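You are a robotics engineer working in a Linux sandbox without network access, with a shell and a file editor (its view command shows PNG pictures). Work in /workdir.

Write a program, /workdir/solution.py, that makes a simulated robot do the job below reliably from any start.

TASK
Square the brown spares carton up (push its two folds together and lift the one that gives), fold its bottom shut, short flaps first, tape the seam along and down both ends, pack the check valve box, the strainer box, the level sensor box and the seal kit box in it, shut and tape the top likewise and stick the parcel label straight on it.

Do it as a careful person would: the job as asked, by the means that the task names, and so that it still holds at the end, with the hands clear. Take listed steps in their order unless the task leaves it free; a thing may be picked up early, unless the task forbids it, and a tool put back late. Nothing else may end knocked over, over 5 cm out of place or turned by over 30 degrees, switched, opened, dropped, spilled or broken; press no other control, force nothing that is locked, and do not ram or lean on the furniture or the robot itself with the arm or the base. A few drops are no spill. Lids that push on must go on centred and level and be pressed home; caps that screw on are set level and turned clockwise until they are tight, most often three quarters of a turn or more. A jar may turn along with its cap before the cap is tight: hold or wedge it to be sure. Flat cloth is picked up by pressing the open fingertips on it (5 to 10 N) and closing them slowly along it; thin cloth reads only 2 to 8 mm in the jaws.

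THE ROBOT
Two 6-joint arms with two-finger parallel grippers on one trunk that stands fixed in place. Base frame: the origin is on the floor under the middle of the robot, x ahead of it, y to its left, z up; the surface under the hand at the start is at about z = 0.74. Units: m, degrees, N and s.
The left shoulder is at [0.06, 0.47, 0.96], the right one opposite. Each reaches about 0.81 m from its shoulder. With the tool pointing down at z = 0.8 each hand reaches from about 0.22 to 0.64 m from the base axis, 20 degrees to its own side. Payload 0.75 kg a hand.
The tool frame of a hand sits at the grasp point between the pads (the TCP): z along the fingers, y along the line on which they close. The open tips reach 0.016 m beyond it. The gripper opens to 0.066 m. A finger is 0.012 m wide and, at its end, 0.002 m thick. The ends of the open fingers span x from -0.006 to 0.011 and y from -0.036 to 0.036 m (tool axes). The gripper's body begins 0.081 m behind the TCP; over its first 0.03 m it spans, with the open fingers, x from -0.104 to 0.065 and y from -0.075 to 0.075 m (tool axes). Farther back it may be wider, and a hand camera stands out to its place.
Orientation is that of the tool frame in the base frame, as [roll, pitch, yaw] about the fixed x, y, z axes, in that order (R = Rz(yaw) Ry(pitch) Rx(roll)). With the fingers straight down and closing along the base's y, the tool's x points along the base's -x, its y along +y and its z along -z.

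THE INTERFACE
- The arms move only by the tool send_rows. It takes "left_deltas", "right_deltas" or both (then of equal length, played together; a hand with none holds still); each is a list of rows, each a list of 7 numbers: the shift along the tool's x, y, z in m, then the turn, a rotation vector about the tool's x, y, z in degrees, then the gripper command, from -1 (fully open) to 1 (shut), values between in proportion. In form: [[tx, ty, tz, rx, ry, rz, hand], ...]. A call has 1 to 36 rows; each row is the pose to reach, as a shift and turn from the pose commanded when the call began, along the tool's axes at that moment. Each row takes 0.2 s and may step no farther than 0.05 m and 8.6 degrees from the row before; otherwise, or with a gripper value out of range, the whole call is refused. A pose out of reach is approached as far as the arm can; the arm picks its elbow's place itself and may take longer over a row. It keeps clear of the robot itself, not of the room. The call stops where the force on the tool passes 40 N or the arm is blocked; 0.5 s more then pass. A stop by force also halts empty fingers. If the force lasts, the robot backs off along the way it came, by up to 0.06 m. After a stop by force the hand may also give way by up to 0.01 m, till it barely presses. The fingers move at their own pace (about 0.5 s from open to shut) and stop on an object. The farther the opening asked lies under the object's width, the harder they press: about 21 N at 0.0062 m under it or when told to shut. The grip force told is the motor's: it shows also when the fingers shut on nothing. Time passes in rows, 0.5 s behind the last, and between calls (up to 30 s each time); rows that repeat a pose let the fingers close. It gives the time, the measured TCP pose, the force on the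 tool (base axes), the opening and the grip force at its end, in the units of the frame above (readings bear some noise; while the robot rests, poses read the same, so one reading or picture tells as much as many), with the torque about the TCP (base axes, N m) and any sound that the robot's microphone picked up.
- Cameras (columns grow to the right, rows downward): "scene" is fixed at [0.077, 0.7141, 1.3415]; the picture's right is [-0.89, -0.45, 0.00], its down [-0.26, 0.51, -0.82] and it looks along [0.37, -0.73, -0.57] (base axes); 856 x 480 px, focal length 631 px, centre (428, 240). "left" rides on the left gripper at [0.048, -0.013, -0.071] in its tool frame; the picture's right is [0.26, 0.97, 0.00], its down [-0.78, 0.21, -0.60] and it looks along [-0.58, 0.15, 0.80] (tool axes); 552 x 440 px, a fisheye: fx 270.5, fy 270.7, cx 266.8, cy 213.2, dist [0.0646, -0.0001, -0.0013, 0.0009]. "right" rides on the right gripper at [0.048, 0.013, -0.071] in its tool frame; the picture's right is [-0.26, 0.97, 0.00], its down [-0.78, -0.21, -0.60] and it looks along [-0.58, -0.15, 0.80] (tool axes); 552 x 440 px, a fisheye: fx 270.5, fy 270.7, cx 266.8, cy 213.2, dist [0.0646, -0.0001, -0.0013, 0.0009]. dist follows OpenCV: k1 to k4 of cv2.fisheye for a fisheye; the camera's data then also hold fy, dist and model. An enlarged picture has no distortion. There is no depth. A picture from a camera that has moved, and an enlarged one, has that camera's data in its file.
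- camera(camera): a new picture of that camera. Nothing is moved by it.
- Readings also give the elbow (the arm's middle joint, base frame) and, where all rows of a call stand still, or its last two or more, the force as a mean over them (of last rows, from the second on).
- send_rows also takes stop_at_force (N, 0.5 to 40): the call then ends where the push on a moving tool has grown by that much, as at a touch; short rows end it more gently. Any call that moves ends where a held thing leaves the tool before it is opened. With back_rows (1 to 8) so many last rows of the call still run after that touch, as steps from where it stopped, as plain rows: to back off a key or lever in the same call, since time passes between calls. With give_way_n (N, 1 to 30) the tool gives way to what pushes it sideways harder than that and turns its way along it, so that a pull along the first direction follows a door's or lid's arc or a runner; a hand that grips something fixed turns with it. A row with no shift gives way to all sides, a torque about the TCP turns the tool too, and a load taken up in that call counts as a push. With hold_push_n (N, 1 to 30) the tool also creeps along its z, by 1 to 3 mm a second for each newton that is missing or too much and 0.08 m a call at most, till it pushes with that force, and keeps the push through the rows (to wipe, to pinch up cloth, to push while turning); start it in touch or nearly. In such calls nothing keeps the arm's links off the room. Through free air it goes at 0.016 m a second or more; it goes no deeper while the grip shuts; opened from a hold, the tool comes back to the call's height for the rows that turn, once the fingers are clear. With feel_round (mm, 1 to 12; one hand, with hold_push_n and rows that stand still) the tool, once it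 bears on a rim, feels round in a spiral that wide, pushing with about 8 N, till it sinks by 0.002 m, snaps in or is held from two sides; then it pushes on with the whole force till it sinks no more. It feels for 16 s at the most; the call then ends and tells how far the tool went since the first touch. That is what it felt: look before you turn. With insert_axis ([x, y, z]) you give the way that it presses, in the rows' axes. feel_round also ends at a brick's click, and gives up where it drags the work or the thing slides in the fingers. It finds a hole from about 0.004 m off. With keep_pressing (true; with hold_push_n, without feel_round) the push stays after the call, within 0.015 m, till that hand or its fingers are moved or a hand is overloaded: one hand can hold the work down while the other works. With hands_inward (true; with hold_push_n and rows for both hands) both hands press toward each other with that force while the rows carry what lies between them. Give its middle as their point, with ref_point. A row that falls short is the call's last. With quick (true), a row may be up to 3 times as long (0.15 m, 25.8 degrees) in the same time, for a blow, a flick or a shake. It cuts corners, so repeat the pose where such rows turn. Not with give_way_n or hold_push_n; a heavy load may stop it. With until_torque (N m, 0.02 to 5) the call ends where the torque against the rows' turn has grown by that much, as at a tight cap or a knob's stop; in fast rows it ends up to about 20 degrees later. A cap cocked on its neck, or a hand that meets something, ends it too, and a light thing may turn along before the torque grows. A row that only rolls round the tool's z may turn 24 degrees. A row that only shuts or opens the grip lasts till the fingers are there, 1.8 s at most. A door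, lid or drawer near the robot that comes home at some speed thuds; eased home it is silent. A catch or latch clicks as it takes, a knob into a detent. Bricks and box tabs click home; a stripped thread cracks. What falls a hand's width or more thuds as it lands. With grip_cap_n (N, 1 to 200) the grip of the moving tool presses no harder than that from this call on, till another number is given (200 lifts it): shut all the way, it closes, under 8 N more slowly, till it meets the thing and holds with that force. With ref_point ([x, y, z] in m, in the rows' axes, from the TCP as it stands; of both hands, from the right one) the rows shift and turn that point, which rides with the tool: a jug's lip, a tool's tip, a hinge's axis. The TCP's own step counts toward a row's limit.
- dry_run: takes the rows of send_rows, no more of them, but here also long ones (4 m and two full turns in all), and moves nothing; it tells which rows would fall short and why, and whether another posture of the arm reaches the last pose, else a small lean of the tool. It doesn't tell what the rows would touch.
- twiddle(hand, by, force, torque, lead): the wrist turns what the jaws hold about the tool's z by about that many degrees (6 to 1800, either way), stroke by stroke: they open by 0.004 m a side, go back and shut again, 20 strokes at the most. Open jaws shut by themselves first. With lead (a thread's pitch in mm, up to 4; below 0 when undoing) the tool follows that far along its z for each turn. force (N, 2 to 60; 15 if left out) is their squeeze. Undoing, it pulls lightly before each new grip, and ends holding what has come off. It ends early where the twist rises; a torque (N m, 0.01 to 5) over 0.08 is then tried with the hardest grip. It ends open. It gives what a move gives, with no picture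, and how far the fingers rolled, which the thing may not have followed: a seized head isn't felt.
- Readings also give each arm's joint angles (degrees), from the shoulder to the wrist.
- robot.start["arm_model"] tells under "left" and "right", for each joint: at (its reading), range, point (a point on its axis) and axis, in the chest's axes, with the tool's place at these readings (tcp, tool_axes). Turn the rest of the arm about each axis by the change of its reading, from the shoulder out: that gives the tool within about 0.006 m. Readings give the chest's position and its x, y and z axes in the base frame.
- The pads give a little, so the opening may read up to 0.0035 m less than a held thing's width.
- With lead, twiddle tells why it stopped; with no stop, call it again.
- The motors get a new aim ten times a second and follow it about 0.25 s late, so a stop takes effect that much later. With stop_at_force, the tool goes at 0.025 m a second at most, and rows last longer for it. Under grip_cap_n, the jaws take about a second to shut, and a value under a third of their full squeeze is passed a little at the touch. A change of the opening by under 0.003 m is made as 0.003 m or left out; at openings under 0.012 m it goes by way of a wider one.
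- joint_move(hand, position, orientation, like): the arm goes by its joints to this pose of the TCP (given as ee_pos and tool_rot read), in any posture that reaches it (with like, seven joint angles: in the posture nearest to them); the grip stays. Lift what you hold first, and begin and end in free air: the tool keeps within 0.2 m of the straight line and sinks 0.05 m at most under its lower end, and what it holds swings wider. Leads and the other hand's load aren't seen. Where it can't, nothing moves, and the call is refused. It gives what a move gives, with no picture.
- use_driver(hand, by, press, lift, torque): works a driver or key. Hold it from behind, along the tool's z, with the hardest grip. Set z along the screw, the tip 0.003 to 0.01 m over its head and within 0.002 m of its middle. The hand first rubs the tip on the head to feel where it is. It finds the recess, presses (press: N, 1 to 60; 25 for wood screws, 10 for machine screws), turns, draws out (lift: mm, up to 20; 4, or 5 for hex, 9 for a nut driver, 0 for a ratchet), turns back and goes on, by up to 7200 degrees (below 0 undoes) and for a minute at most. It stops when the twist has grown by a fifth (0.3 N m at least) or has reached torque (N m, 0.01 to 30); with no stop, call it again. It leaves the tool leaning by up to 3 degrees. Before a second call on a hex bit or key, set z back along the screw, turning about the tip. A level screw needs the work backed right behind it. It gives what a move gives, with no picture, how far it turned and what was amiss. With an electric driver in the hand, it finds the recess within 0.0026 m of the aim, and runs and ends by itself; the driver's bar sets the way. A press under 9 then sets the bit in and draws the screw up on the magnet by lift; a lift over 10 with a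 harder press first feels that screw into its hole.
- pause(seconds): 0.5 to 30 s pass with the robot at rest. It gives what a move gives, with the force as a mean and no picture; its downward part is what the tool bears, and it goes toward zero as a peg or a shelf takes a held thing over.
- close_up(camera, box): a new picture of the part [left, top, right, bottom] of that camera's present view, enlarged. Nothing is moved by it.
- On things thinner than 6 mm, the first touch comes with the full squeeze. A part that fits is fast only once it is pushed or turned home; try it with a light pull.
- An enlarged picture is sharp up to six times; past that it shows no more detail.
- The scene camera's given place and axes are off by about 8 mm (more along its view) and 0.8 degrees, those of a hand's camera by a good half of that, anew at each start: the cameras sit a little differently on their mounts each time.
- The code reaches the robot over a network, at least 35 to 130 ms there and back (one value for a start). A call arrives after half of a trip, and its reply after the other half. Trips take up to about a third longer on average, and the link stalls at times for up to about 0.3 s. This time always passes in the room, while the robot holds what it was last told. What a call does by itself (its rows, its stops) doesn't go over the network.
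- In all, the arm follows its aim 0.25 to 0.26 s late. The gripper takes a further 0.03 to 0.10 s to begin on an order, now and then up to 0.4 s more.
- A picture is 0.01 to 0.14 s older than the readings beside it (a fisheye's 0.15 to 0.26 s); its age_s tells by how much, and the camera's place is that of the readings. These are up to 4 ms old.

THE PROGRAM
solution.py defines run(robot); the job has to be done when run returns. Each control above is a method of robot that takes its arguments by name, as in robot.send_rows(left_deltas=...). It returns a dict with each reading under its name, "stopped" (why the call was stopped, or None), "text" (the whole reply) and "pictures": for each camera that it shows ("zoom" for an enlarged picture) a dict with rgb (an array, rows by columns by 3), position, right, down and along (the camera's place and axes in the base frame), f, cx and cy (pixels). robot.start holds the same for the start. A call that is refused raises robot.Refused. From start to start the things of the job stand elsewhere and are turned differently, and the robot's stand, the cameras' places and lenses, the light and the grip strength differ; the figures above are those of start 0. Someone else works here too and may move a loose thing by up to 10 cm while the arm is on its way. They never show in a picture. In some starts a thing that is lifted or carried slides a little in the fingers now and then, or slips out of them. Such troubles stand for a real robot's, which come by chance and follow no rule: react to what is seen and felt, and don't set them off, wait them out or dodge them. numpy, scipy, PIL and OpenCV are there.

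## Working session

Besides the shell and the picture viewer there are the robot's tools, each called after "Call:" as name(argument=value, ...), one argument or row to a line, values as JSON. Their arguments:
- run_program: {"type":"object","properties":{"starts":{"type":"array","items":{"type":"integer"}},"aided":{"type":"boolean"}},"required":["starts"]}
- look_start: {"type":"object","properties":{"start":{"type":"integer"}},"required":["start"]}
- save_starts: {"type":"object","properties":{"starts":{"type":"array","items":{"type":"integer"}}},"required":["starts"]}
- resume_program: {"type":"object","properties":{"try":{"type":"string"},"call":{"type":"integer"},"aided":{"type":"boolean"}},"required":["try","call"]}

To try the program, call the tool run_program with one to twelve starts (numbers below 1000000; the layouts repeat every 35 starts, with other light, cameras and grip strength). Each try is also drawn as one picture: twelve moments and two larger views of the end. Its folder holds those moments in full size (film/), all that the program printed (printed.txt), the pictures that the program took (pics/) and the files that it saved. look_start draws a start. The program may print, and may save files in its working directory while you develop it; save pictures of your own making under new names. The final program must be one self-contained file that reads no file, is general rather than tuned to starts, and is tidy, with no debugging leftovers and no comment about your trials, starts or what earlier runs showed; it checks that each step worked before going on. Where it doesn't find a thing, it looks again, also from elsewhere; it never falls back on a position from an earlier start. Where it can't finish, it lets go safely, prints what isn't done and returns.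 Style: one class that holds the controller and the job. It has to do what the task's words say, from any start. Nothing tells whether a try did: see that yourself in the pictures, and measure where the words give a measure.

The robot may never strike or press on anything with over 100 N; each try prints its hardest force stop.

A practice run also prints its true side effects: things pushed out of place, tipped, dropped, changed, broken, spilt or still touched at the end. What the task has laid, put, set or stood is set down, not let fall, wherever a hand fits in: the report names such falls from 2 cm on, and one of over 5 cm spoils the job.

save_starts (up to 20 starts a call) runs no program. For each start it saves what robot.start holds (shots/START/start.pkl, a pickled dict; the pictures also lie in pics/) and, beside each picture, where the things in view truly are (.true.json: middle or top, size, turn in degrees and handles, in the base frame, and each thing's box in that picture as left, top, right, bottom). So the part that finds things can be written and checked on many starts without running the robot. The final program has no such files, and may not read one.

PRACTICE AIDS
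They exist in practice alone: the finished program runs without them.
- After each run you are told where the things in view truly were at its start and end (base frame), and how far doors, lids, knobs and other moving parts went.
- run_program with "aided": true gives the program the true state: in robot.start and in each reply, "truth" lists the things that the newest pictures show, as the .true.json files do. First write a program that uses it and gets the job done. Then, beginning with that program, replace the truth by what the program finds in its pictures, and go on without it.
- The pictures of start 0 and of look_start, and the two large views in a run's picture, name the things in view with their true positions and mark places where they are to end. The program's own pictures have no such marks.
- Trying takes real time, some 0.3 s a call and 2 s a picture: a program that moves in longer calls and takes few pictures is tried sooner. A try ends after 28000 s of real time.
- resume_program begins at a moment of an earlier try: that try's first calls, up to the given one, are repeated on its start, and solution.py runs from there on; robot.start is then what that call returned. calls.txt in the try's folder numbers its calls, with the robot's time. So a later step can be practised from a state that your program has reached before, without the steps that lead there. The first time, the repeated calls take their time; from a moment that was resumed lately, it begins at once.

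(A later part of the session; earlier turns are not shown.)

```bash
cd /workdir && cat src/50_carton.py src/70_job.py dev/devtail.py
```

```text
    # ---- squaring and turning the carton

    def slide_flat(self, goal):
        """Slides the flat carton to the goal under two pressing fingertips."""

        def finger(hand, z, share=0.0, tilt=30, swing=0):
            place = (0.085 if hand == "left" else -0.17, 0.03, z)
            axes = leaning(tilt, OWN_END[hand] + SIDE[hand] * swing)
            return blend(self.carton, goal, share) @ tool_at(place, axes, (0, 0, TIP))

        sliding = [(0.009, share) for share in np.linspace(0, 1, 5)]
        styles = [{"tilt": tilt, "swing": swing} for tilt in (25, 40, 52) for swing in (0, 35, -30)]
        finger = self.line_up("carton", finger, [(0.1,), *sliding, (0.07, 1)], dict.fromkeys(SIDE, 0), styles)
        self.both(finger, [(0.025,)])
        self.settle(*SIDE)
        self.both(finger, sliding[:1], step=0.003, pushes=dict.fromkeys(SIDE, -UP * 4))
        self.both(finger, sliding[1:], step=0.007, twist=2)
        self.both(finger, [(0.02, 1), (0.07, 1)], step=0.01, pushes=dict.fromkeys(SIDE, np.zeros(3)))
        self.note("carton", goal)

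    def square_up(self):
        """Pushes the folds together, lifts the right one and bends the tube past square so that it stays open."""
        table = dict.fromkeys(SIDE, 0.0)

        def left(x, z):
            return self.carton @ chisel("left", x, table["left"] + z)

        def arc(angle, reach, tilt=41, rise=0.0):
            x, z = -LONG / 2 - reach * cos(angle), 0.0035 + reach * sin(angle)
            return self.carton @ chisel("right", x, table["right"] + z + rise, tilt)

        def over(angles):
            return [arc(angle, WIDE, 3, -0.011 * min(1, (150 - angle) / 40)) for angle in angles]

        def tips():
            return [carry(inv(self.carton) @ self.where(hand), CHISEL[hand]) for hand in SIDE]

        def span():
            return np.linalg.norm(np.subtract(*tips()))

        def approach():
            self.approach("left", [left(0.135, 0.12), left(0.107, 0), left(0.27, 0.15)], gap=0)
            self.approach("right", [arc(first, 0.175, rise=0.11), *(arc(angle, WIDE) for angle in np.linspace(first, 90, 4)),
                                    *over((90, 145))], gap=JAW)

        first = min(90, (*self.forms["carton"], 2)[1])
        self.close_in("carton", SIDE, approach)
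        self.glide(left(0.13, 0.02), arc(first, 0.172, rise=0.012))
        self.settle(*SIDE)
        if first < 10:
            self.glide(left(0.13, -0.004), arc(0, 0.172, rise=-0.0075), step=0.003, rest=2, pushes=dict.fromkeys(SIDE, -UP * 2))
            table = {hand: tip[2] for hand, tip in zip(SIDE, tips())}
            self.glide(left(0.13, 0.02), arc(first, 0.172, rise=0.012), step=0.006, pushes=dict.fromkeys(SIDE, np.zeros(3)))
        wanted = rise = (0, 0.002, -0.0015, 0.001, 0.003)[self.tries]
        for _ in range(3):
            self.glide(left(0.122, 0.001), arc(first, 0.164, rise=rise), step=0.005, pushes={"left": -UP})
            self.glide(left(0.106, 0.001), arc(first, 0.14, rise=rise), step=0.004)
            miss = carry(inv(self.carton) @ arc(first, 0.147, rise=wanted), CHISEL["right"])[2] - tips()[1][2]
            if abs(miss) < 0.001 or first > 10:
                break
            rise += 0.8 * miss
        shut = span()
        self.glide(right=[arc(angle, 0.135 + angle / 6000, rise=rise) for angle in np.arange(first, max(first, 34) + 1, 2)])
        if first < 10 and span() > shut - 0.009:
            self.glide(right=[arc(20, 0.148), arc(first, 0.148), arc(first, 0.17)], step=0.006)
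            raise Trouble("the carton's folds did not give")
        self.glide(right=[arc(angle, 0.143 if angle < 61 else 0.146) for angle in np.linspace(max(first, 36), 90, 14)])
        self.glide(right=arc(90, 0.146, 3))
        self.glide(right=arc(90, 0.139, 3), step=0.003)
        self.expect_carton(self.carton, (tube_shape, 85), [(tube_shape, 55), (tube_shape, 25), (flat_shape,)])
        self.glide(left=[left(0.135, 0.004), left(0.16, 0.1), left(0.27, 0.15)], step=0.015, pushes={"left": np.zeros(3)})
        self.glide(right=over(range(90, 146, 5)), step=0.01, rest=2)
        self.glide(right=over(range(145, 89, -5)), step=0.01)
        self.back_off("right", self.carton[:3, :3] @ vec(-0.02, 0, 0.04))

    def turn_over(self, grip, roll, goal, level):
        """Squeezes the end walls between both hands, rolls the carton about its length and sets it down.

        grip is where the roll's axis passes through the carton, goal is the table frame under that axis at
        the end and level the axis's height there.
        """
        corners = np.vstack([carry(own, CORNERS * half) for own, half, _ in built(self.forms["carton"])]) - (0, *grip)
        lift = np.hypot(*corners[:, 1:].T).max() + 0.025
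        if min(self.clearance(frame, outline(-END, END, lift, 0.06), self.things.keys() - {"carton"})
               for frame in (self.carton @ pose((0, grip[0], 0)), goal)) < 0.015:
            lift += 0.065

        def tip(hand, out, height, share=0.0, angle=0.0, toward=0, sense=1):
            axis = blend(self.carton @ pose((0, *grip)), goal, share)
            axis[2, 3] = TABLE + height
            return axis @ spindle(hand, out, roll, angle, toward, sense)

        def squeeze(frame, force):
            return {hand: -SIDE[hand] * force * frame[:3, 0] for hand in SIDE}

        held = END - 0.002
        turning = [(held, lift, angle / roll, angle) for angle in np.arange(0, roll + 1, 15.0)]
        stations = [(0.15, grip[1] + 0.03), (0.14, grip[1]), *turning, (held, level, 1, roll), (0.15, level, 1, roll)]
        styles = [{"toward": toward, "sense": sense} for toward in (0, -20, 20) for sense in (1, -1)]
        tip = self.line_up("carton", tip, stations, {"left": 0, "right": JAW}, styles)
        self.both(tip, stations[1:2])
        self.settle(*SIDE)
        self.both(tip, [(END + 0.004, grip[1])], step=0.005)
        self.both(tip, [(held, grip[1])], step=0.0015, pushes=squeeze(self.carton, 6))
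        self.both(tip, turning[:1], step=0.008)
        self.both(tip, turning[1:], step=0.01, twist=5, pushes=squeeze(goal, 6))
        self.both(tip, [(held, level, 1, roll)], step=0.008)
        self.both(tip, [(END + 0.004, level, 1, roll)], step=0.0015, pushes=squeeze(goal, 0))
        self.both(tip, stations[-1:], step=0.008)

    # ---- flaps

    def splay_long_flaps(self):
        """Bends both long top flaps outward, to make room for a hand."""
        hinge = SHUT["top"] - 0.0025

        def finger(hand, angle, off=0.004, out=0.056):
            s = SIDE[hand]
            place = (0, s * (0.073 + out * sin(angle) - off * cos(angle)), hinge + out * cos(angle) + off * sin(angle))
            return self.carton @ tool_at(place, leaning(36, OWN_END[hand], "under"), (0, 0, TIP))

        bend = [(angle,) for angle in range(0, 76, 5)]
        finger = self.line_up("carton", finger, [(0, 0.02, 0.13), *bend[::3]], dict.fromkeys(SIDE, 0))
        self.both(finger, [(0, 0.02)], step=0.012)
        self.settle(*SIDE)
        self.both(finger, bend[:4], step=0.005, pushes=dict.fromkeys(SIDE, -UP * 3))
        self.both(finger, bend[4:], step=0.008)
        self.call("pause", seconds=10)
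        self.both(finger, [*bend[:3:-2], (15, 0.015, 0.07), (5, 0.02, 0.13)], pushes=dict.fromkeys(SIDE, np.zeros(3)))
        self.expect_carton(self.carton, standing("top", -42, -42), [standing("top", *pair) for pair in ((-10, -55), (-55, -10))])

    def fold_short_flaps(self, side):
        """Bends both short flaps far in, so that they stay about level when let go."""
        hinge = SHUT[side] - 0.006

        def straddle(hand, angle, off=0.002, out=0.045):
            s = SIDE[hand]
            axes = leaning(np.interp(angle, (0, 60, 100, 150), (50, 45, 33, 20)), OWN_END[hand])
            place = (s * (LONG / 2 - out * sin(angle) + off * cos(angle)), 0, hinge + out * cos(angle) + off * sin(angle))
            return self.carton @ tool_at(place, axes, (0, 0.034 * np.sign(axes[2, 1]), TIP))

        bend = [(angle,) for angle in range(2, 147, 4)]
        straddle = self.line_up("carton", straddle, [(0, 0.05), *bend[::4]], dict.fromkeys(SIDE, JAW))
        self.both(straddle, [(0, 0.015)])
        self.settle(*SIDE)
        self.both(straddle, bend[:18])
        self.both(straddle, bend[18:], pushes={hand: -2 * UP + 1.5 * s * self.carton[:3, 0] for hand, s in SIDE.items()})
        self.settle(*SIDE)
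        self.call("pause", seconds=28)
        self.both(straddle, [*bend[:12:-3], (50, 0.04, 0.07)], pushes=dict.fromkeys(SIDE, np.zeros(3)))
        form = self.forms["carton"]
        self.expect_carton(self.carton, (*form[:5], 86), [(*form[:5], 45), form])

    def fold_long_flaps(self, side, goal):
        """Pinches and folds both long flaps, takes the carton to the goal and leaves the left hand holding them down."""
        shut = SHUT[side]

        def pinch(hand, share, back=0.0, way=0.0, rise=0.0, tilt=60):
            first = self.forms["carton"][3 + (hand == "right")]
            return blend(self.carton, goal, way) @ flap_grip(hand, shut + rise, first + (74 - first) * share, back, tilt)

        def clamp(y, z):
            return goal @ tool_at((0.07, y, shut + z), leaning(45, 0, "under"), (0.006, 0, TIP))

        folding = [(share, 0, 0, -0.003) for share in np.linspace(0, 1, 16)]
        moving = [(1, 0, way, 0) for way in np.linspace(0, 1, 5)]
        styles = [{"tilt": tilt} for tilt in (60, 52, 68, 44, 76)]
        pinch = self.line_up("carton", pinch, [(0, 0.08), *folding[::3], *moving], dict.fromkeys(SIDE, 0.05), styles)
        self.settle(*SIDE)
        self.both(pinch, [(0,)], step=0.01)
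        self.settle(*SIDE)
        self.jaws(0, 0)
        self.both(pinch, folding, twist=5)
        self.both(pinch, moving, step=0.008, twist=3)
        self.settle(*SIDE, within=0.003)
        self.note("carton", goal)
        self.blocks["carton"] = [block(goal, (-END, -0.08, 0), (END, 0.08, shut + 0.055))]
        self.call("pause", seconds=10)
        eased = np.interp(42, (self.forms["carton"][3], 74), (0, 1))
        with suppress(Trouble):
            self.glide(left=[pinch("left", share, 0, 1) for share in np.linspace(0.97, eased, 6)], twist=5)
        self.jaws(left=0.025)
        self.glide(left=pinch("left", eased, 0.06, 1), step=0.015)
        self.approach("left", [clamp(0.012, 0.085), clamp(0, 0)], gap=JAW)
        self.glide(left=clamp(0.012, 0.055))
        self.settle("left")
        self.glide(left=[clamp(0.012, 0.038), clamp(0.005, 0.027), clamp(0, 0.017)], step=0.006, rest=2,
                   gaps={"left": [JAW, JAW, 0.055]}, pushes={"left": -UP * 6})
        self.jaws(right=0.012)
        self.glide(right=[pinch("right", 0.95, 0.05, 1), pinch("right", 0.95, 0.09, 1, 0.04)], step=0.012)
        self.glide(left=clamp(0, 0), step=0.004, rest=2, gaps={"left": [0.055, 0.046]}, pushes={"left": -UP * 17})
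        self.expect_carton(goal, standing(side, 90, 90, 90), [standing(side, 50, 50, 88)])


    # ---- the job

    def make_room(self):
        self.plan_places()
        self.clear_boxes()
        if apart(self.carton, self.flat_place) > 0.01:
            self.slide_flat(self.flat_place)

    def stand_up(self):
        self.inspect("carton", *SIDE)
        self.turn_over((0.032, 0.1), 90, self.bench @ pose((0, -0.025, 0)), 0.163)
        self.expect_carton(self.bench, standing("bottom"), [(tube_shape, 85)])

    def fold_shorts(self, side):
        self.inspect("carton", *SIDE)
        self.fold_short_flaps(side)

    def fold_longs(self, side):
        self.inspect("carton", *SIDE)
        self.fold_long_flaps(side, self.tape_places[side])

    def tape(self, side):
        self.inspect("carton", "right")
        self.take_gun()
        self.tape_seam(side)
        self.put_gun(self.gun_rest() if side == "bottom" else self.gun_home)

    def turn_upright(self):
        self.inspect("carton", *SIDE)
        self.turn_over((0, 0.117), 180, self.bench, 0.062)
        self.expect_carton(self.bench, standing("top"), [standing("bottom", 90, 90, 90)])

    def open_wide(self):
        self.inspect("carton", *SIDE)
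        self.splay_long_flaps()
        self.inspect("carton", *SIDE)
        self.park("right")

    def label(self):
        self.inspect("carton", *SIDE)
        self.park("right")
        self.stick_label()
        self.inspect("carton", *SIDE)
        for hand in SIDE:
            self.park(hand)

    def steps(self):
        return [("survey", self.survey), ("room", self.make_room), ("square", self.square_up), ("stand", self.stand_up),
                ("shortsb", partial(self.fold_shorts, "bottom")), ("longsb", partial(self.fold_longs, "bottom")),
                ("tapeb", partial(self.tape, "bottom")), ("flip", self.turn_upright), ("splay", self.open_wide),
                *[(name[:4], partial(self.pack, name)) for name in BOXES],
                ("shortst", partial(self.fold_shorts, "top")), ("longst", partial(self.fold_longs, "top")),
                ("tapet", partial(self.tape, "top")), ("label", self.label)]


# ======== development only
import time,signal,pickle,builtins,base64,zlib,traceback,sys,os
np.set_printoptions(precision=4, suppress=True, linewidth=200)
_T0=time.time(); _LOG=[]; MOCK=bool(os.environ.get('MOCKRUN'))
def log(*a):
    if not _LOG: _LOG.append(open('log.txt','w'))
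    builtins.print(*a,file=_LOG[0],flush=True)
def keep(name,obj): pickle.dump(obj,open(name+'.pkl','wb'))
TN={'carton':('brown spares carton',180),'label':('parcel label',-90),'gun':('blue tape gun',0),'leaflet':('carton leaflet',90),**{n:(n+' box',0) for n in BOXES}}
SPY=[]
def mm(v): return ','.join(f'{1000*x:.0f}' for x in v)
def angles(T):
    g=lambda n:(f"{T['brown spares carton '+n]['now']:.0f}" if 'brown spares carton '+n in T else '.')
    return f"w{g('left wall') if g('left wall')!='.' else g('right wall')} "+' '.join(e[0].upper()+'/'.join(g(f'{s} {e} flap') for s in('front','back','left','right')) for e in('bottom','top'))
def true_frame(c,name,T):
    t=T.get(TN[name][0])
    if not t or name not in c.things: return None
    F=c.things[name]
    if name=='carton' and c.models[name][0] is standing_shape:
        yaw=yaw_of(F)+wrap(t['yaw']-yaw_of(F),180); b=T.get('brown spares carton back wall'); y=rz(yaw)[:,1]
        m=(np.array(t['centre'])+b['centre'])/2 if b else np.array(t['centre'])-y*.075*np.sign((np.array(t['centre'])-F[:3,3])@y)
        return on_table(*m[:2],yaw)
    return on_table(*t['centre'][:2],t['yaw']+TN[name][1],MODELS[name][1])@pose((-.0965*(name=='leaflet'),0,0))
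class Dev(CartonPacker):
    n=0; seen={}; limit=5000; T={}; scores=[]; short=0
    def call(s,name,**kw):
        if time.time()-_T0>s.limit: raise SystemExit('watchdog')
        signal.alarm(400)
        r=super().call(name,**kw); s.n+=1
        if name in('send_rows','joint_move'): s.T={}
        if name in('camera','close_up'): s.T={**s.T,**{t['name']:t for t in r.get('truth') or []}}
        for k in r:
            if 'out of reach' in k: log(' SHORT',s.n,s.at(),k[:5],str(r[k])[:90])
        if r.get('stopped'): log(' STOP',s.n,s.at(),r['stopped'][:110])
        if r.get('heard'):
            w=str(r['heard']).replace(',',' ').split(); log(' ~',s.n,s.at(),' '.join(f'{w.count(x)}{x}' for x in dict.fromkeys(w)))
        return r
    def at(s):
        f=sys._getframe(1)
        while f.f_back and f.f_code.co_name in('call','send','follow','glide','both','roll','back_off','travel','approach','settle','jaws','anchor','bite','dab','<lambda>','close_in','line_up','follow'): f=f.f_back
        return f'{f.f_code.co_name[:8]}{f.f_lineno-f.f_code.co_firstlineno}'
    def look(s,hand):
        v=super().look(hand); v['n']=s.n; v['T']=s.T; return v
    def judge(s,name,guess,views):
        r=super().judge(name,guess,views); s.scores.append(r); return r
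    def follow(s,paths,*a,**k):
        if MOCK:
            for h,p in paths.items():
                x=strain(np.array(p)); B=[s.body(h,q,s.gap[h]) for q in p[::-3]]; tag=s.at().rstrip("0123456789")
                if x>5 and tag not in('overview','varied_v'): s.seen[f'{h[0]} strain {tag}']=max(round(x),s.seen.get(f'{h[0]} strain {tag}',0))
                for n,b in s.blocks.items():
                    r=min((distances(b,P)-t).min() for P,t in B)
                    if r<.002 and n not in('table','carton') and not(tag[:4] in('take','drag','put_') and n in(*BOXES,'gun')) and not(tag[:5]=='stick' and n=='label'):
                        w=f'{h[0]} {n[:5]} {tag}'; s.seen[w]=min(round(1000*r),s.seen.get(w,9))
        return super().follow(paths,*a,**k)
    def bare(s):
        d={k:v for k,v in s.__dict__.items() if k not in('robot','reading','models','scores')}
        return {**d,'shape':s.models['carton'][0].__name__,'reading':{k:v for k,v in s.reading.items() if k not in('pictures','truth','text')}}
    def recognise(s,name,views,anywhere=False):
        s.scores=[]; old=s.things.get(name); T={}
        for v in views: T.update(v['T'])
        if not MOCK: keep(f'r{s.n:04d}{name[:4]}',(s.bare(),name,[{k:x for k,x in v.items() if k not in('tints','shown')} for v in views]))
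        if MOCK:
            if old is None:
                s.things[name]=pose(); s.note(name,true_frame(s,name,T))
            return True
        ok=super().recognise(name,views,anywhere); F=true_frame(s,name,T); o=''
        if ok and old is not None: e=inv(old)@s.things[name]; o+=f' mv {mm(e[:2,3])},{yaw_of(e):.0f}'
        if ok and F is not None: e=inv(F)@s.things[name]; o+=f' err {mm(e[:3,3])},{wrap(yaw_of(e),180):.0f}'
        if name=='carton' and s.forms[name]: o+=f" form {np.round(s.forms[name][-4:]).astype(int).tolist()} {angles(T)}"
        log(f" [{s.n}] {name[:5]} {sys._getframe(1).f_code.co_name[:3]} {'/'.join(f'{100*r[0]:.0f}' for r in s.scores)}{'' if ok else ' NO'}{o}")
        return ok
    def glide(s,*a,**k):
        super().glide(*a,**k)
        if SPY and not MOCK:
            tag=s.at()
            if SPY[0](tag): s.spy(tag)
    def spy(s,tag):
        p=s.scene; X=carry(inv(camera_pose(p)),carry(s.carton,(0,0,.1))); u=X[:2]/X[2]*p['f']+(p['cx'],p['cy']); w=int(np.clip(.3*p['f']/X[2],72,400)); h=int(w*.56)
        x=int(np.clip(u[0],w,856-w)); y=int(np.clip(u[1],h,480-h)); r=s.call('close_up',camera='scene',box=[x-w,y-h,x+w,y+h]); t=s.T.get('brown spares carton')
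        log(f'  <{s.n}>',tag,' '.join(f"{h[0]}e {mm((s.where(h)-s.aimed(h))[:3,3]@s.carton[:3,:3])}" for h in SIDE),t and f"C {mm(carry(inv(s.carton),t['centre']))} y{wrap(t['yaw']-yaw_of(s.carton),180):.0f} t{t['tilt']}",angles(s.T))
    def plan_places(s):
        super().plan_places(); log(' places',[(*F[:2,3].round(2).tolist(),round(yaw_of(F))) for F in(s.carton,s.flat_place,s.bench)],'edge',round(.4-s.inside(vec(.4,-.2,TABLE)[None]),3))
    def check_held_gun(s):
        old=s.held
        if MOCK: return
        keep(f'r{s.n+1:04d}held',(s.bare(),'held',[]))
        super().check_held_gun(); t=s.T.get('blue tape gun'); o=''
        if t and 'handles' in t: G=s.where('right')@inv(s.held); o=f"err c {mm(G[:3,3]-t['centre'])} h {mm(carry(G,(-.0935,-.017,0))-t['handles'][0])}"
        log(f' [{s.n}] held',mm(s.held[:3,3]),turn_of(inv(old)@s.held).round(1),'roller mv',mm(carry(inv(s.held),ROLLER)-carry(inv(old),ROLLER)),o)
    def mark(s,name):
        if s.seen: log(' ',name,str(s.seen).replace("'",'')); s.seen.clear()
        keep('state_'+name,s.bare()); MOCK or log('==',name,'call',s.n,'t',int(s.reading['time_s']),'wall',int(time.time()-_T0))
if MOCK:
    Dev.calibrate=lambda s,views,flat=None:flat and on_table(*flat); Dev.judge=lambda *a:(1,)
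    Dev.outline_table=lambda s,views:setattr(s,'tabletop',block(pose(),(s.robot.edge,-.9,0),(s.robot.edge+.74,.45,2)))
def restore(c,d):
    c.__dict__.update(d); c.models={**MODELS,'carton':(globals()[d['shape']],*MODELS['carton'][1:])}
def begin(robot):
    signal.alarm(400); c=Dev.__new__(Dev)
    if STATE:
        restore(c,pickle.loads(zlib.decompress(base64.b64decode(STATE)))); c.robot=robot; c.reading={**c.reading,**robot.start}
    else:
        c.__init__(robot); c.scene={k:v for k,v in robot.start['pictures']['scene'].items() if k!='rgb'}
    return c
def drive(robot,until=None,before=None):
    c=begin(robot); steps=c.steps(); names=[n for n,_ in steps]
    try:
        for name,step in steps[names.index(FROM)+1 if FROM else 0:]:
            if before: before(c,name)
            step(); c.mark(name)
            if name==until: break
    except Exception as e:
        if MOCK: raise
        log('FAILED',name,repr(e),[f'{f.name}{f.lineno}' for f in traceback.extract_tb(sys.exc_info()[2])][1:]); c.mark('failed')
```

```bash
cd /workdir && cat src/10_vision.py src/30_look.py
```

```text
# ----------------------------------------------------------------- pictures

# The span of each colour's tints, taken against those of the table: (lowest, highest).
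PALETTE = {
    "table": ((-0.03, -0.05, -0.2), (0.08, 0.04, 0.12)),
    "card": ((0.42, 0.08, -0.25), (0.49, 0.17, 0.2)),
    "tape": ((0.55, 0.45, -0.25), (0.68, 0.68, 0.12)),
    "blue": ((-0.3, -0.64, -0.25), (-0.1, -0.48, 0.08)),
    "handle": ((-0.3, -0.64, -0.25), (-0.1, -0.48, 0.08)),
    "white": ((0.22, -0.22, 0.14), (0.28, -0.12, 0.4)),
    "dark": ((0.13, -0.3, -0.55), (0.27, -0.12, 0.03)),
    "green": ((-0.03, -0.04, -0.3), (0.08, 0.08, 0.08)),
    "navy": ((0.02, -0.5, -0.35), (0.14, -0.33, 0.1)),
    "cream": ((0.32, 0.08, 0.1), (0.38, 0.18, 0.26)),
    "orange": ((0.58, 0.12, -0.26), (0.78, 0.34, 0.15)),
    "yellow": ((0.33, 0.4, -0.26), (0.42, 0.58, 0.18)),
}
SPANS = np.float32(list(PALETTE.values()))
COLOUR = {name: number for number, name in enumerate(PALETTE)}

# The outline of a fingertip as the hand's camera sees it, from the face of its pad.
FINGER = np.array([(14.8, 12.8, -12), (9.1, 0.4, 16), (-0.8, 0.3, 16), (-12.8, 3.4, -20)]) / 1000


def camera_pose(picture):
    axes = np.column_stack([picture["right"], picture["down"], picture["along"]])
    return pose(picture["position"], Rotation.from_matrix(axes).as_matrix())


def project(view, points):
    local = carry(inv(view["pose"]), points)
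    out = np.hypot(local[..., 0], local[..., 1]) + 1e-12
    angle = np.arctan2(out, local[..., 2])
    scale = angle * np.polyval(view["bend"], angle ** 2) / out
    return local[..., :2] * scale[..., None] * view["focal"] + view["centre"]


def rays(view, pixels):
    flat = (np.asarray(pixels, float) - view["centre"]) / view["focal"]
    angle = out = np.linalg.norm(flat, axis=-1, keepdims=True) + 1e-12
    for _ in range(8):
        angle = out / np.polyval(view["bend"], angle ** 2)
    return np.concatenate([flat * np.sin(angle) / out, np.cos(angle)], -1) @ view["pose"][:3, :3].T


def tints_of(rgb):
    """Red over green, green over blue and brightness of each pixel, all as logarithms."""
    logs = np.log(cv2.GaussianBlur(rgb.astype(np.float32), (0, 0), 0.8) + 6)
    return logs @ np.float32([[1, 0, 0.1], [-1, 1, 0.1], [0, -1, 0.1]])


def tints_at(view, pixels):
    """The tints at rows of pixels; not a number where the picture does not show the room."""
    return cv2.remap(view["shown"], pixels.astype(np.float32), None, cv2.INTER_LINEAR, borderValue=(np.nan,) * 3)


def likeness(tints, colours):
    span = SPANS[colours]
    off = tints - np.clip(tints, span[..., 0, :], span[..., 1, :])
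    return np.exp(-(off ** 2).sum(-1) / 0.01)


def colours_along(parts, eye, directions):
    """The colour of the first part that each ray meets."""
    frames, halves = np.array([part[0] for part in parts]), np.array([part[1] for part in parts])[:, None]
    eyes = np.einsum("mij,mi->mj", frames[:, :3, :3], eye - frames[:, :3, 3])[:, None]
    steps = directions @ frames[:, :3, :3] + 1e-12
    first, last = (-halves - eyes) / steps, (halves - eyes) / steps
    near, far = np.minimum(first, last).max(2), np.maximum(first, last).min(2)
    near[(near > far) | (far < 0)] = np.inf
    return np.array([COLOUR[part[2]] for part in parts])[near.argmin(0)] * np.isfinite(near.min(0))


def between(half, spacing):
    count = round(2 * half / spacing)
    return (np.arange(count) + 0.5) / max(count, 1) * 2 - 1


def rims(parts, spacing):
    """Points on the parts' edges, as the part's number, the place in it (-1 to 1) and the edge's direction."""
    found = [(number, *np.roll((along, a, b), axis), *frame[:3, axis])
             for number, (frame, half, _) in enumerate(parts) for axis in range(3)
             for along in between(half[axis], spacing) for a in (-1, 1) for b in (-1, 1)]
    found = np.array(found)
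    return found[:, 0].astype(int), found[:, 1:4], found[:, 4:]


def points_of(parts, numbers, places):
    frames, halves = np.array([part[0] for part in parts])[numbers], np.array([part[1] for part in parts])[numbers]
    return np.einsum("nij,nj->ni", frames[:, :3, :3], places * halves) + frames[:, :3, 3]


def skin(parts, spacing):
    """Points on the parts' outer faces, with their normals and colours."""
    found = [(number, *np.roll((side, a, b), axis), *frame[:3, axis] * side)
             for number, (frame, half, _) in enumerate(parts) for axis in range(3) for side in (-1, 1)
             for a in between(half[axis - 2], spacing) for b in between(half[axis - 1], spacing)]
    found = np.array(found)
    numbers, normals = found[:, 0].astype(int), found[:, 4:]
    points = points_of(parts, numbers, found[:, 1:4])
    outer = distances([(inv(frame), half) for frame, half, _ in parts], points + 1e-4 * normals).min(0) > 0
    outer = np.flatnonzero(outer & (normals[:, 2] > -0.9))
    outer = outer[np.unique(np.round(np.hstack([points / spacing, normals])[outer]), axis=0, return_index=True)[1]]
    return points[outer], normals[outer], np.array([COLOUR[part[2]] for part in parts])[numbers[outer]]


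def crossings(view, points, directions):
    """Where edge points lie in a picture, and the picture's direction across each edge."""
    spots = project(view, points)
    return spots, unit(project(view, points + 0.001 * directions) - spots + 1e-9)[:, ::-1] * (1, -1)


def edges_near(view, spots, across, sides, reach):
    """Looks across each spot for a step between two colours.

    Gives the steps' pixels, which spots were in sight, and at which of them a step was found.
    """
    offsets = np.arange(-reach - 3, reach + 3.1, 0.5)
    line = tints_at(view, spots[:, None] + across[:, None] * offsets[:, None])
    slope = np.linalg.norm(gaussian_filter1d(line, 1.5, axis=1, order=1), axis=2)[:, 6:-6]
    before, after = line[:, :-12], line[:, 12:]
    gate = 1
    for own, other, colour, beyond in ((before, after, *sides.T[..., None]), (after, before, *sides.T[::-1, :, None])):
        gate = gate * np.where(colour > 0, likeness(own, colour), 1 - 0.9 * likeness(own, beyond))
    score = np.nan_to_num(slope * gate) * np.exp(-0.5 * (offsets[6:-6] / reach) ** 2)
    rows, best = np.arange(len(spots)), np.clip(score.argmax(1), 1, score.shape[1] - 2)
    low, peak, high = (np.nan_to_num(slope[rows, best + step]) for step in (-1, 0, 1))
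    offset = offsets[6 + best] + np.clip(0.25 * (high - low) / np.maximum(2 * peak - low - high, 1e-6), -0.7, 0.7)
    return spots + across * offset[:, None], np.isfinite(slope[:, 2 * reach]), score[rows, best] > 0.012


def match_edges(parts, view, reach):
    """Pairs the edges that parts should show with steps in a picture.

    Gives the paired points (part numbers and places), their pixels, the directions across, and the number in sight.
    """
    eye = view["pose"][:3, 3]
    numbers, places, directions = rims(parts, max(0.004, 0.025 * np.linalg.norm(parts[0][0][:3, 3] - eye)))
    spots, across = crossings(view, points_of(parts, numbers, places), directions)
    seen = np.array([colours_along(parts, eye, rays(view, spots + across * off)) for off in (-3.5, -0.1, 0.1, 3.5)])
    shown = (seen[0] == seen[1]) & (seen[2] == seen[3]) & (seen[0] != seen[3])
    shown[shown.argmax()] = True
    pixels, sighted, found = edges_near(view, spots[shown], across[shown], seen[::3, shown].T, reach)
    found &= sighted
    return numbers[shown][found], places[shown][found], pixels[found], across[shown][found], sighted.sum()


def edge_misses(parts, view, match):
    numbers, places, pixels, across, _ = match
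    return ((project(view, points_of(parts, numbers, places)) - pixels) * across).sum(1)


def finger_outline(opening, side):
    return (FINGER + (0, opening / 2, 0)) * (1, side, 1)


def match_fingers(view, reach):
    """Pairs the fingertips' edges with steps in a picture: points in the tool frame, pixels, directions across."""
    points, directions = [], []
    for side in (-1, 1):
        corners = finger_outline(view["opening"], side)[::side]
        for a, b, count in zip(corners, corners[1:], (6, 3, 6)):
            points += list(np.linspace(a, b, count + 2)[1:-1])
            directions += [unit(b - a)] * count
    points, own = np.array(points), {**view, "pose": view["mount"], "shown": view["tints"]}
    spots, across = crossings(own, points, np.array(directions))
    pixels, _, found = edges_near(own, spots, across, np.tile((0, COLOUR["dark"]), (len(points), 1)), reach)
    return points[found], pixels[found], across[found]


def placed(frame, parts):
    return [(frame @ own, half, colour) for own, half, colour in parts]


def cover(faces, frame, views, shifts=((0, 0, 0),)):
    """How well the pictures show each of a thing's colours on its faces (0 to 1), for each shift of its frame."""
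    points, normals, colours = faces
    points, normals = carry(frame, points) + np.asarray(shifts)[:, None], normals @ frame[:3, :3].T
    groups, gain, sighted, most = colours[:, None] == np.unique(colours), 0, 0, 1e-6
    for view in views:
        facing = np.maximum((unit(view["pose"][:3, 3] - points) * normals).sum(2), 0)
        like = likeness(tints_at(view, project(view, points)), colours)
        gain, sighted = gain + np.nan_to_num(like * facing) @ groups, sighted + (np.isfinite(like) * facing) @ groups
        most = np.maximum(most, facing @ groups)
    shares = np.maximum((gain + 0.05 * most) / (sighted + 0.15 * most), 0.02)
    return np.exp(np.average(np.log(shares), 1, most ** 0.4))


def search(parts, height, views, area, yaws, step):
    """The likeliest places (x, y, yaw) of a thing; area holds the points of the table to try."""
    tops = area + UP * (TABLE + height + max(frame[2, 3] + half[2] for frame, half, _ in parts))
    area = area[np.any([likeness(tints_at(view, project(view, tops[None]))[0], 0) < 0.5 for view in views], 0)]
    if not len(area):
        return []
    faces = skin(parts, step * 1.3)
    scores = np.array([cover(faces, on_table(0, 0, yaw, height), views, area) for yaw in yaws])
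    found = []
    for _ in range(3):
        turned, at = np.unravel_index(scores.argmax(), scores.shape)
        found.append((*area[at, :2], yaws[turned]))
        scores[np.ix_(np.abs(wrap(yaws - yaws[turned])) < 40, np.linalg.norm(area - area[at], axis=1) < 3 * step)] = 0
    return found


def grid(low, high, step):
    return np.array([(x, y, 0) for x in np.arange(low[0], high[0], step) for y in np.arange(low[1], high[1], step)])


def solve(misses, change, scale):
    """Makes the misses (pixels) small, heeding those far beyond the scale little, with as small a change as will do.

    Gives the change, the misses that remain and how uncertain each part of the change still is.
    """
    miss, prior = misses(change), 6 * np.eye(len(change))
    slope = np.column_stack([misses(change + 1e-3 * step) - miss for step in np.eye(len(change))]) / 1e-3
    for wider in (4, 2, 1, 1):
        weighted = slope.T / (1 + (miss / (scale * wider)) ** 2)
        change = change - np.linalg.solve(weighted @ slope + prior, weighted @ miss + prior @ change)
        miss = misses(change)
    return change, miss, np.sqrt(np.diag(np.linalg.inv(weighted @ slope + prior) @ prior))


def fit(shape, values, leeway, views, reaches=(12, 6, 3)):
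    """Adjusts the values of shape(*values) till its edges lie on those in the pictures.

    Gives the values, the share of the edges in sight that were met, and how uncertain each value still is.
    """
    first, leeway = np.asarray(values, float), np.asarray(leeway, float)
    change = np.zeros(len(first))

    def misses(change):
        parts = shape(*first + change * leeway)
        return np.concatenate([edge_misses(parts, view, match) for view, match in zip(views, matches)])

    for reach in reaches:
        matches = [match_edges(shape(*first + change * leeway), view, reach) for view in views]
        change, miss, doubt = solve(misses, change, max(1, reach / 5))
    return first + change * leeway, (np.abs(miss) < 2).sum() / (sum(match[-1] for match in matches) + 5), doubt * leeway


# ------------------------------------------------- what the things look like

def part(colour, low, high, frame=pose()):
    """A coloured block between two corners that are given in mm."""
    low, high = np.asarray(low) / 1000, np.asarray(high) / 1000
    return frame @ pose((low + high) / 2), (high - low) / 2, colour


def built(form):
    return form[0](*form[1:])


def flat_shape():
    return [part("card", (-108, -123.5, 0.5), (108, 123.5, 3)), part("card", (-258, -123.5, 9.5), (-42, 123.5, 12.5)),
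            part("card", (-42, -119, 6), (108, 119, 8)), part("card", (-258, -119, 4), (-108, 119, 6.5)),
            part("card", (-42, -48, 1), (111, 48, 7)), part("card", (-261, -48, 6), (-42, 48, 12.5))]


def tube_shape(angle):
    """The carton lying on its front wall, with its ends raised by an angle."""
    wall = partial(part, "card", (-108, -123.5, 0), (108, 123.5, 3))
    end = partial(part, "card", (-1.5, -119, 0), (1.5, 119, 150))
    return [wall(), wall(pose((-WIDE * cos(angle), 0, WIDE * sin(angle)))),
            *(end(pose((x, 0, 0.0015), ry(angle - 90))) for x in (-0.1115, 0.1115))]


def standing_shape(shut, shear, near, far, short):
    """The carton on end, with the long and short flaps at its upper end folded in by these angles."""
    parts = []
    for s, angle in ((1, near), (-1, far)):
        side = pose((s * 0.075 * sin(shear), s * 0.075 * cos(shear), shut - 0.002))
        end = pose((s * 0.1115, 0, shut - 0.005), rz(-shear))
        parts += [part("card", (-111, -1.5, 3 - 1000 * shut), (111, 1.5, 0), side),
                  part("card", (-108, -1.5, 0), (108, 1.5, 75), side @ pose(matrix=rx(s * angle))),
                  part("card", (-1.5, -75, 6 - 1000 * shut), (1.5, 75, 0), end),
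                  part("card", (-1.5, -71, 0), (1.5, 71, 73), end @ pose(matrix=ry(-s * short)))]
    return parts


def standing(side, near=0, far=0, short=0):
    """The form of the carton that stands with this side up."""
    return standing_shape, SHUT[side], 0, near, far, short


def box_shape(name):
    half = np.array(BOXES[name]) * 500
    x, y, z = half
    body, *prints = {"check valve": ["green", ("white", -24, -14.5, 20, 14.5), ("cream", 25, -y, 31, y)],
                     "strainer": ["orange"],
                     "level sensor": ["navy", ("dark", -x, -y, -5, y)],
                     "seal kit": ["yellow", ("white", -26, -20.5, 26, -7), ("orange", -17, 2, 17, 9)]}[name]
    return [part(body, -half, half)] + [part(colour, (a, b, z), (c, d, z + 0.2)) for colour, a, b, c, d in prints]


def disc(colour, radius, low, high, frame):
    return [part(colour, (-radius, -radius * 0.2, low), (radius, radius * 0.2, high), frame @ pose(matrix=rz(angle)))
            for angle in np.arange(0, 180, 22.5)]


def gun_shape():
    hub = pose((0.037, 0.0095, 0))
    return [part("handle", (-153, -26.5, -16), (-34, -7.5, 16)), *disc("tape", 52.5, -24, 24, hub),
            *disc("blue", 37, 24, 24.5, hub)]


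def label_shape():
    return [part("white", (-57, -38, 0), (57, 38, 0.2))]


def feeder_shape():
    """In the frame of the label on it."""
    return label_shape() + [part("dark", (-84, -59, -75), (22, 59, -2.5))]


def leaflet_shape():
    """Its lower part, and the bare table round its foot, which tells it from the wall."""
    board = pose(matrix=ry(-63))
    return [part("white", (0, -210, -1), (90, 210, 0), board), part("table", (-50, -260, -1), (0, 260, 0)),
            part("table", (0, 210, -1), (90, 260, 0), board), part("table", (0, -260, -1), (90, -210, 0), board)]


# For each thing: its shape, the height of its frame over the table and the step of a search for it.
MODELS = {"carton": (flat_shape, 0, 0.025), "leaflet": (leaflet_shape, 0, 0.025),
          "label": (feeder_shape, LABEL_HEIGHT, 0.018), "gun": (gun_shape, GUN_HEIGHT, 0.014),
          **{name: (partial(box_shape, name), size[2] / 2, 0.009) for name, size in BOXES.items()}}
FORM_LEEWAY = {tube_shape: (12,), standing_shape: (0.0001, 3, 6, 6, 5)}

# The room that things take, where that is not the block round their shape.
BULK = {"gun": [(pose(), (-0.016, -0.045, -0.029), (0.09, 0.063, 0.029)),
                (pose(), (-0.154, -0.028, -0.017), (-0.016, -0.006, 0.017)),
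                (pose(), (0.09, -0.063, -0.029), (0.154, 0, 0.029))],
        "label": [(pose(), (-0.084, -0.059, -0.075), (0.022, 0.059, 0)), (pose(), (0, -0.038, -0.05), (0.057, 0.038, 0.002))],
        "leaflet": [(pose(matrix=ry(-63)), (0, -0.215, -0.05), (0.3, 0.215, 0.002))]}
    # ---- looking

    def look(self, hand):
        """A picture of a hand's camera, with what is needed to relate it to the room."""
        picture = self.call("camera", camera=hand)["pictures"][hand]
        tints, q = tints_of(picture["rgb"]), self.read_joints(hand)
        if hand not in self.table_tint:
            green = (tints[..., 0] < 0.05) & (tints[..., 1] - tints[..., 0] > 0.25)
            self.table_tint[hand] = np.median(tints[green], axis=0)
        return self.posed({
            "hand": hand, "q": q, "torques": weight_torques(hand, q, self.load[hand]), "opening": self.opening(hand),
            "other": self.body(OTHER[hand], self.joints(OTHER[hand]))[0], "tints": tints - self.table_tint[hand],
            "focal": vec(picture["f"], picture["fy"]), "centre": vec(picture["cx"], picture["cy"]),
            "bend": [*picture["dist"][::-1], 1]})

    def camera_at(self, view, errors):
        """The camera's pose in the tool frame and in the room."""
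        mount = self.mount[view["hand"]] @ nudge(errors[12:])
        return {**view, "mount": mount,
                "pose": forward(view["hand"], view["q"] + errors[:6] + errors[6:12] * view["torques"]) @ mount}

    def posed(self, view):
        """The view as the calibration now places it, with the robot's own fingers and other arm blanked out."""
        view = self.camera_at(view, self.errors[view["hand"]])
        own, hidden = {**view, "pose": view["mount"]}, np.zeros(view["tints"].shape[:2], np.uint8)
        base = hand_points(0).reshape(2, -1, 3)[1, 2:10] + (0, view["opening"] / 2, 0)
        ahead = carry(inv(view["pose"]), view["other"])[:, 2] > 0.02
        shapes = [project(view, view["other"][ahead])] if ahead.any() else []
        for side in (-1, 1):
            shapes += [project(own, np.vstack([finger_outline(view["opening"], side), base[4:] * (1, side, 1)])),
                       project(own, base * (1, side, 1))]
        for shape in shapes:
            cv2.fillConvexPoly(hidden, cv2.convexHull(shape.astype(np.int32)), 1)
        rows, columns = np.indices(hidden.shape)
        hidden = cv2.dilate(hidden, np.ones((7, 7))) | (np.hypot(columns - view["centre"][0], rows - view["centre"][1]) > 305)
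        view["shown"] = np.where(hidden[..., None], np.float32(np.nan), view["tints"])
        return view

    def calibrate(self, views, flat=None):
        """Finds the arms' errors from the fingers in the pictures, and from the flat carton (x, y, yaw) if given."""
        change = np.zeros(2 * len(ERRORS) + 3)
        change[:-3] = np.concatenate([(self.errors[hand] - ERRORS) / LEEWAY for hand in SIDE])

        def unpack(change):
            errors = dict(zip(SIDE, ERRORS + change[:-3].reshape(2, -1) * LEEWAY))
            return errors, flat and on_table(*flat + change[-3:] * (0.05, 0.05, 10))

        for reach in (40, 20, 10, 4, 3) if flat else (25, 10, 4):
            frame = unpack(change)[1]
            fingers = [match_fingers(view, min(reach, 4) if flat else reach) for view in views]
            matches = [flat and match_edges(placed(frame, flat_shape()), view, reach) for view in views]

            def misses(change):
                errors, frame = unpack(change)
                parts, found = flat and placed(frame, flat_shape()), []
                for view, (points, pixels, across), match in zip(views, fingers, matches):
                    view = self.camera_at(view, errors[view["hand"]])
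                    found.append(((project({**view, "pose": view["mount"]}, points) - pixels) * across).sum(1) / 2)
                    found += [edge_misses(parts, view, match)] if flat else []
                return np.concatenate(found)

            change = solve(misses, change, max(1, reach / 5))[0]
            self.errors, frame = unpack(change)
            views[:] = [self.posed(view) for view in views]
        return frame
```

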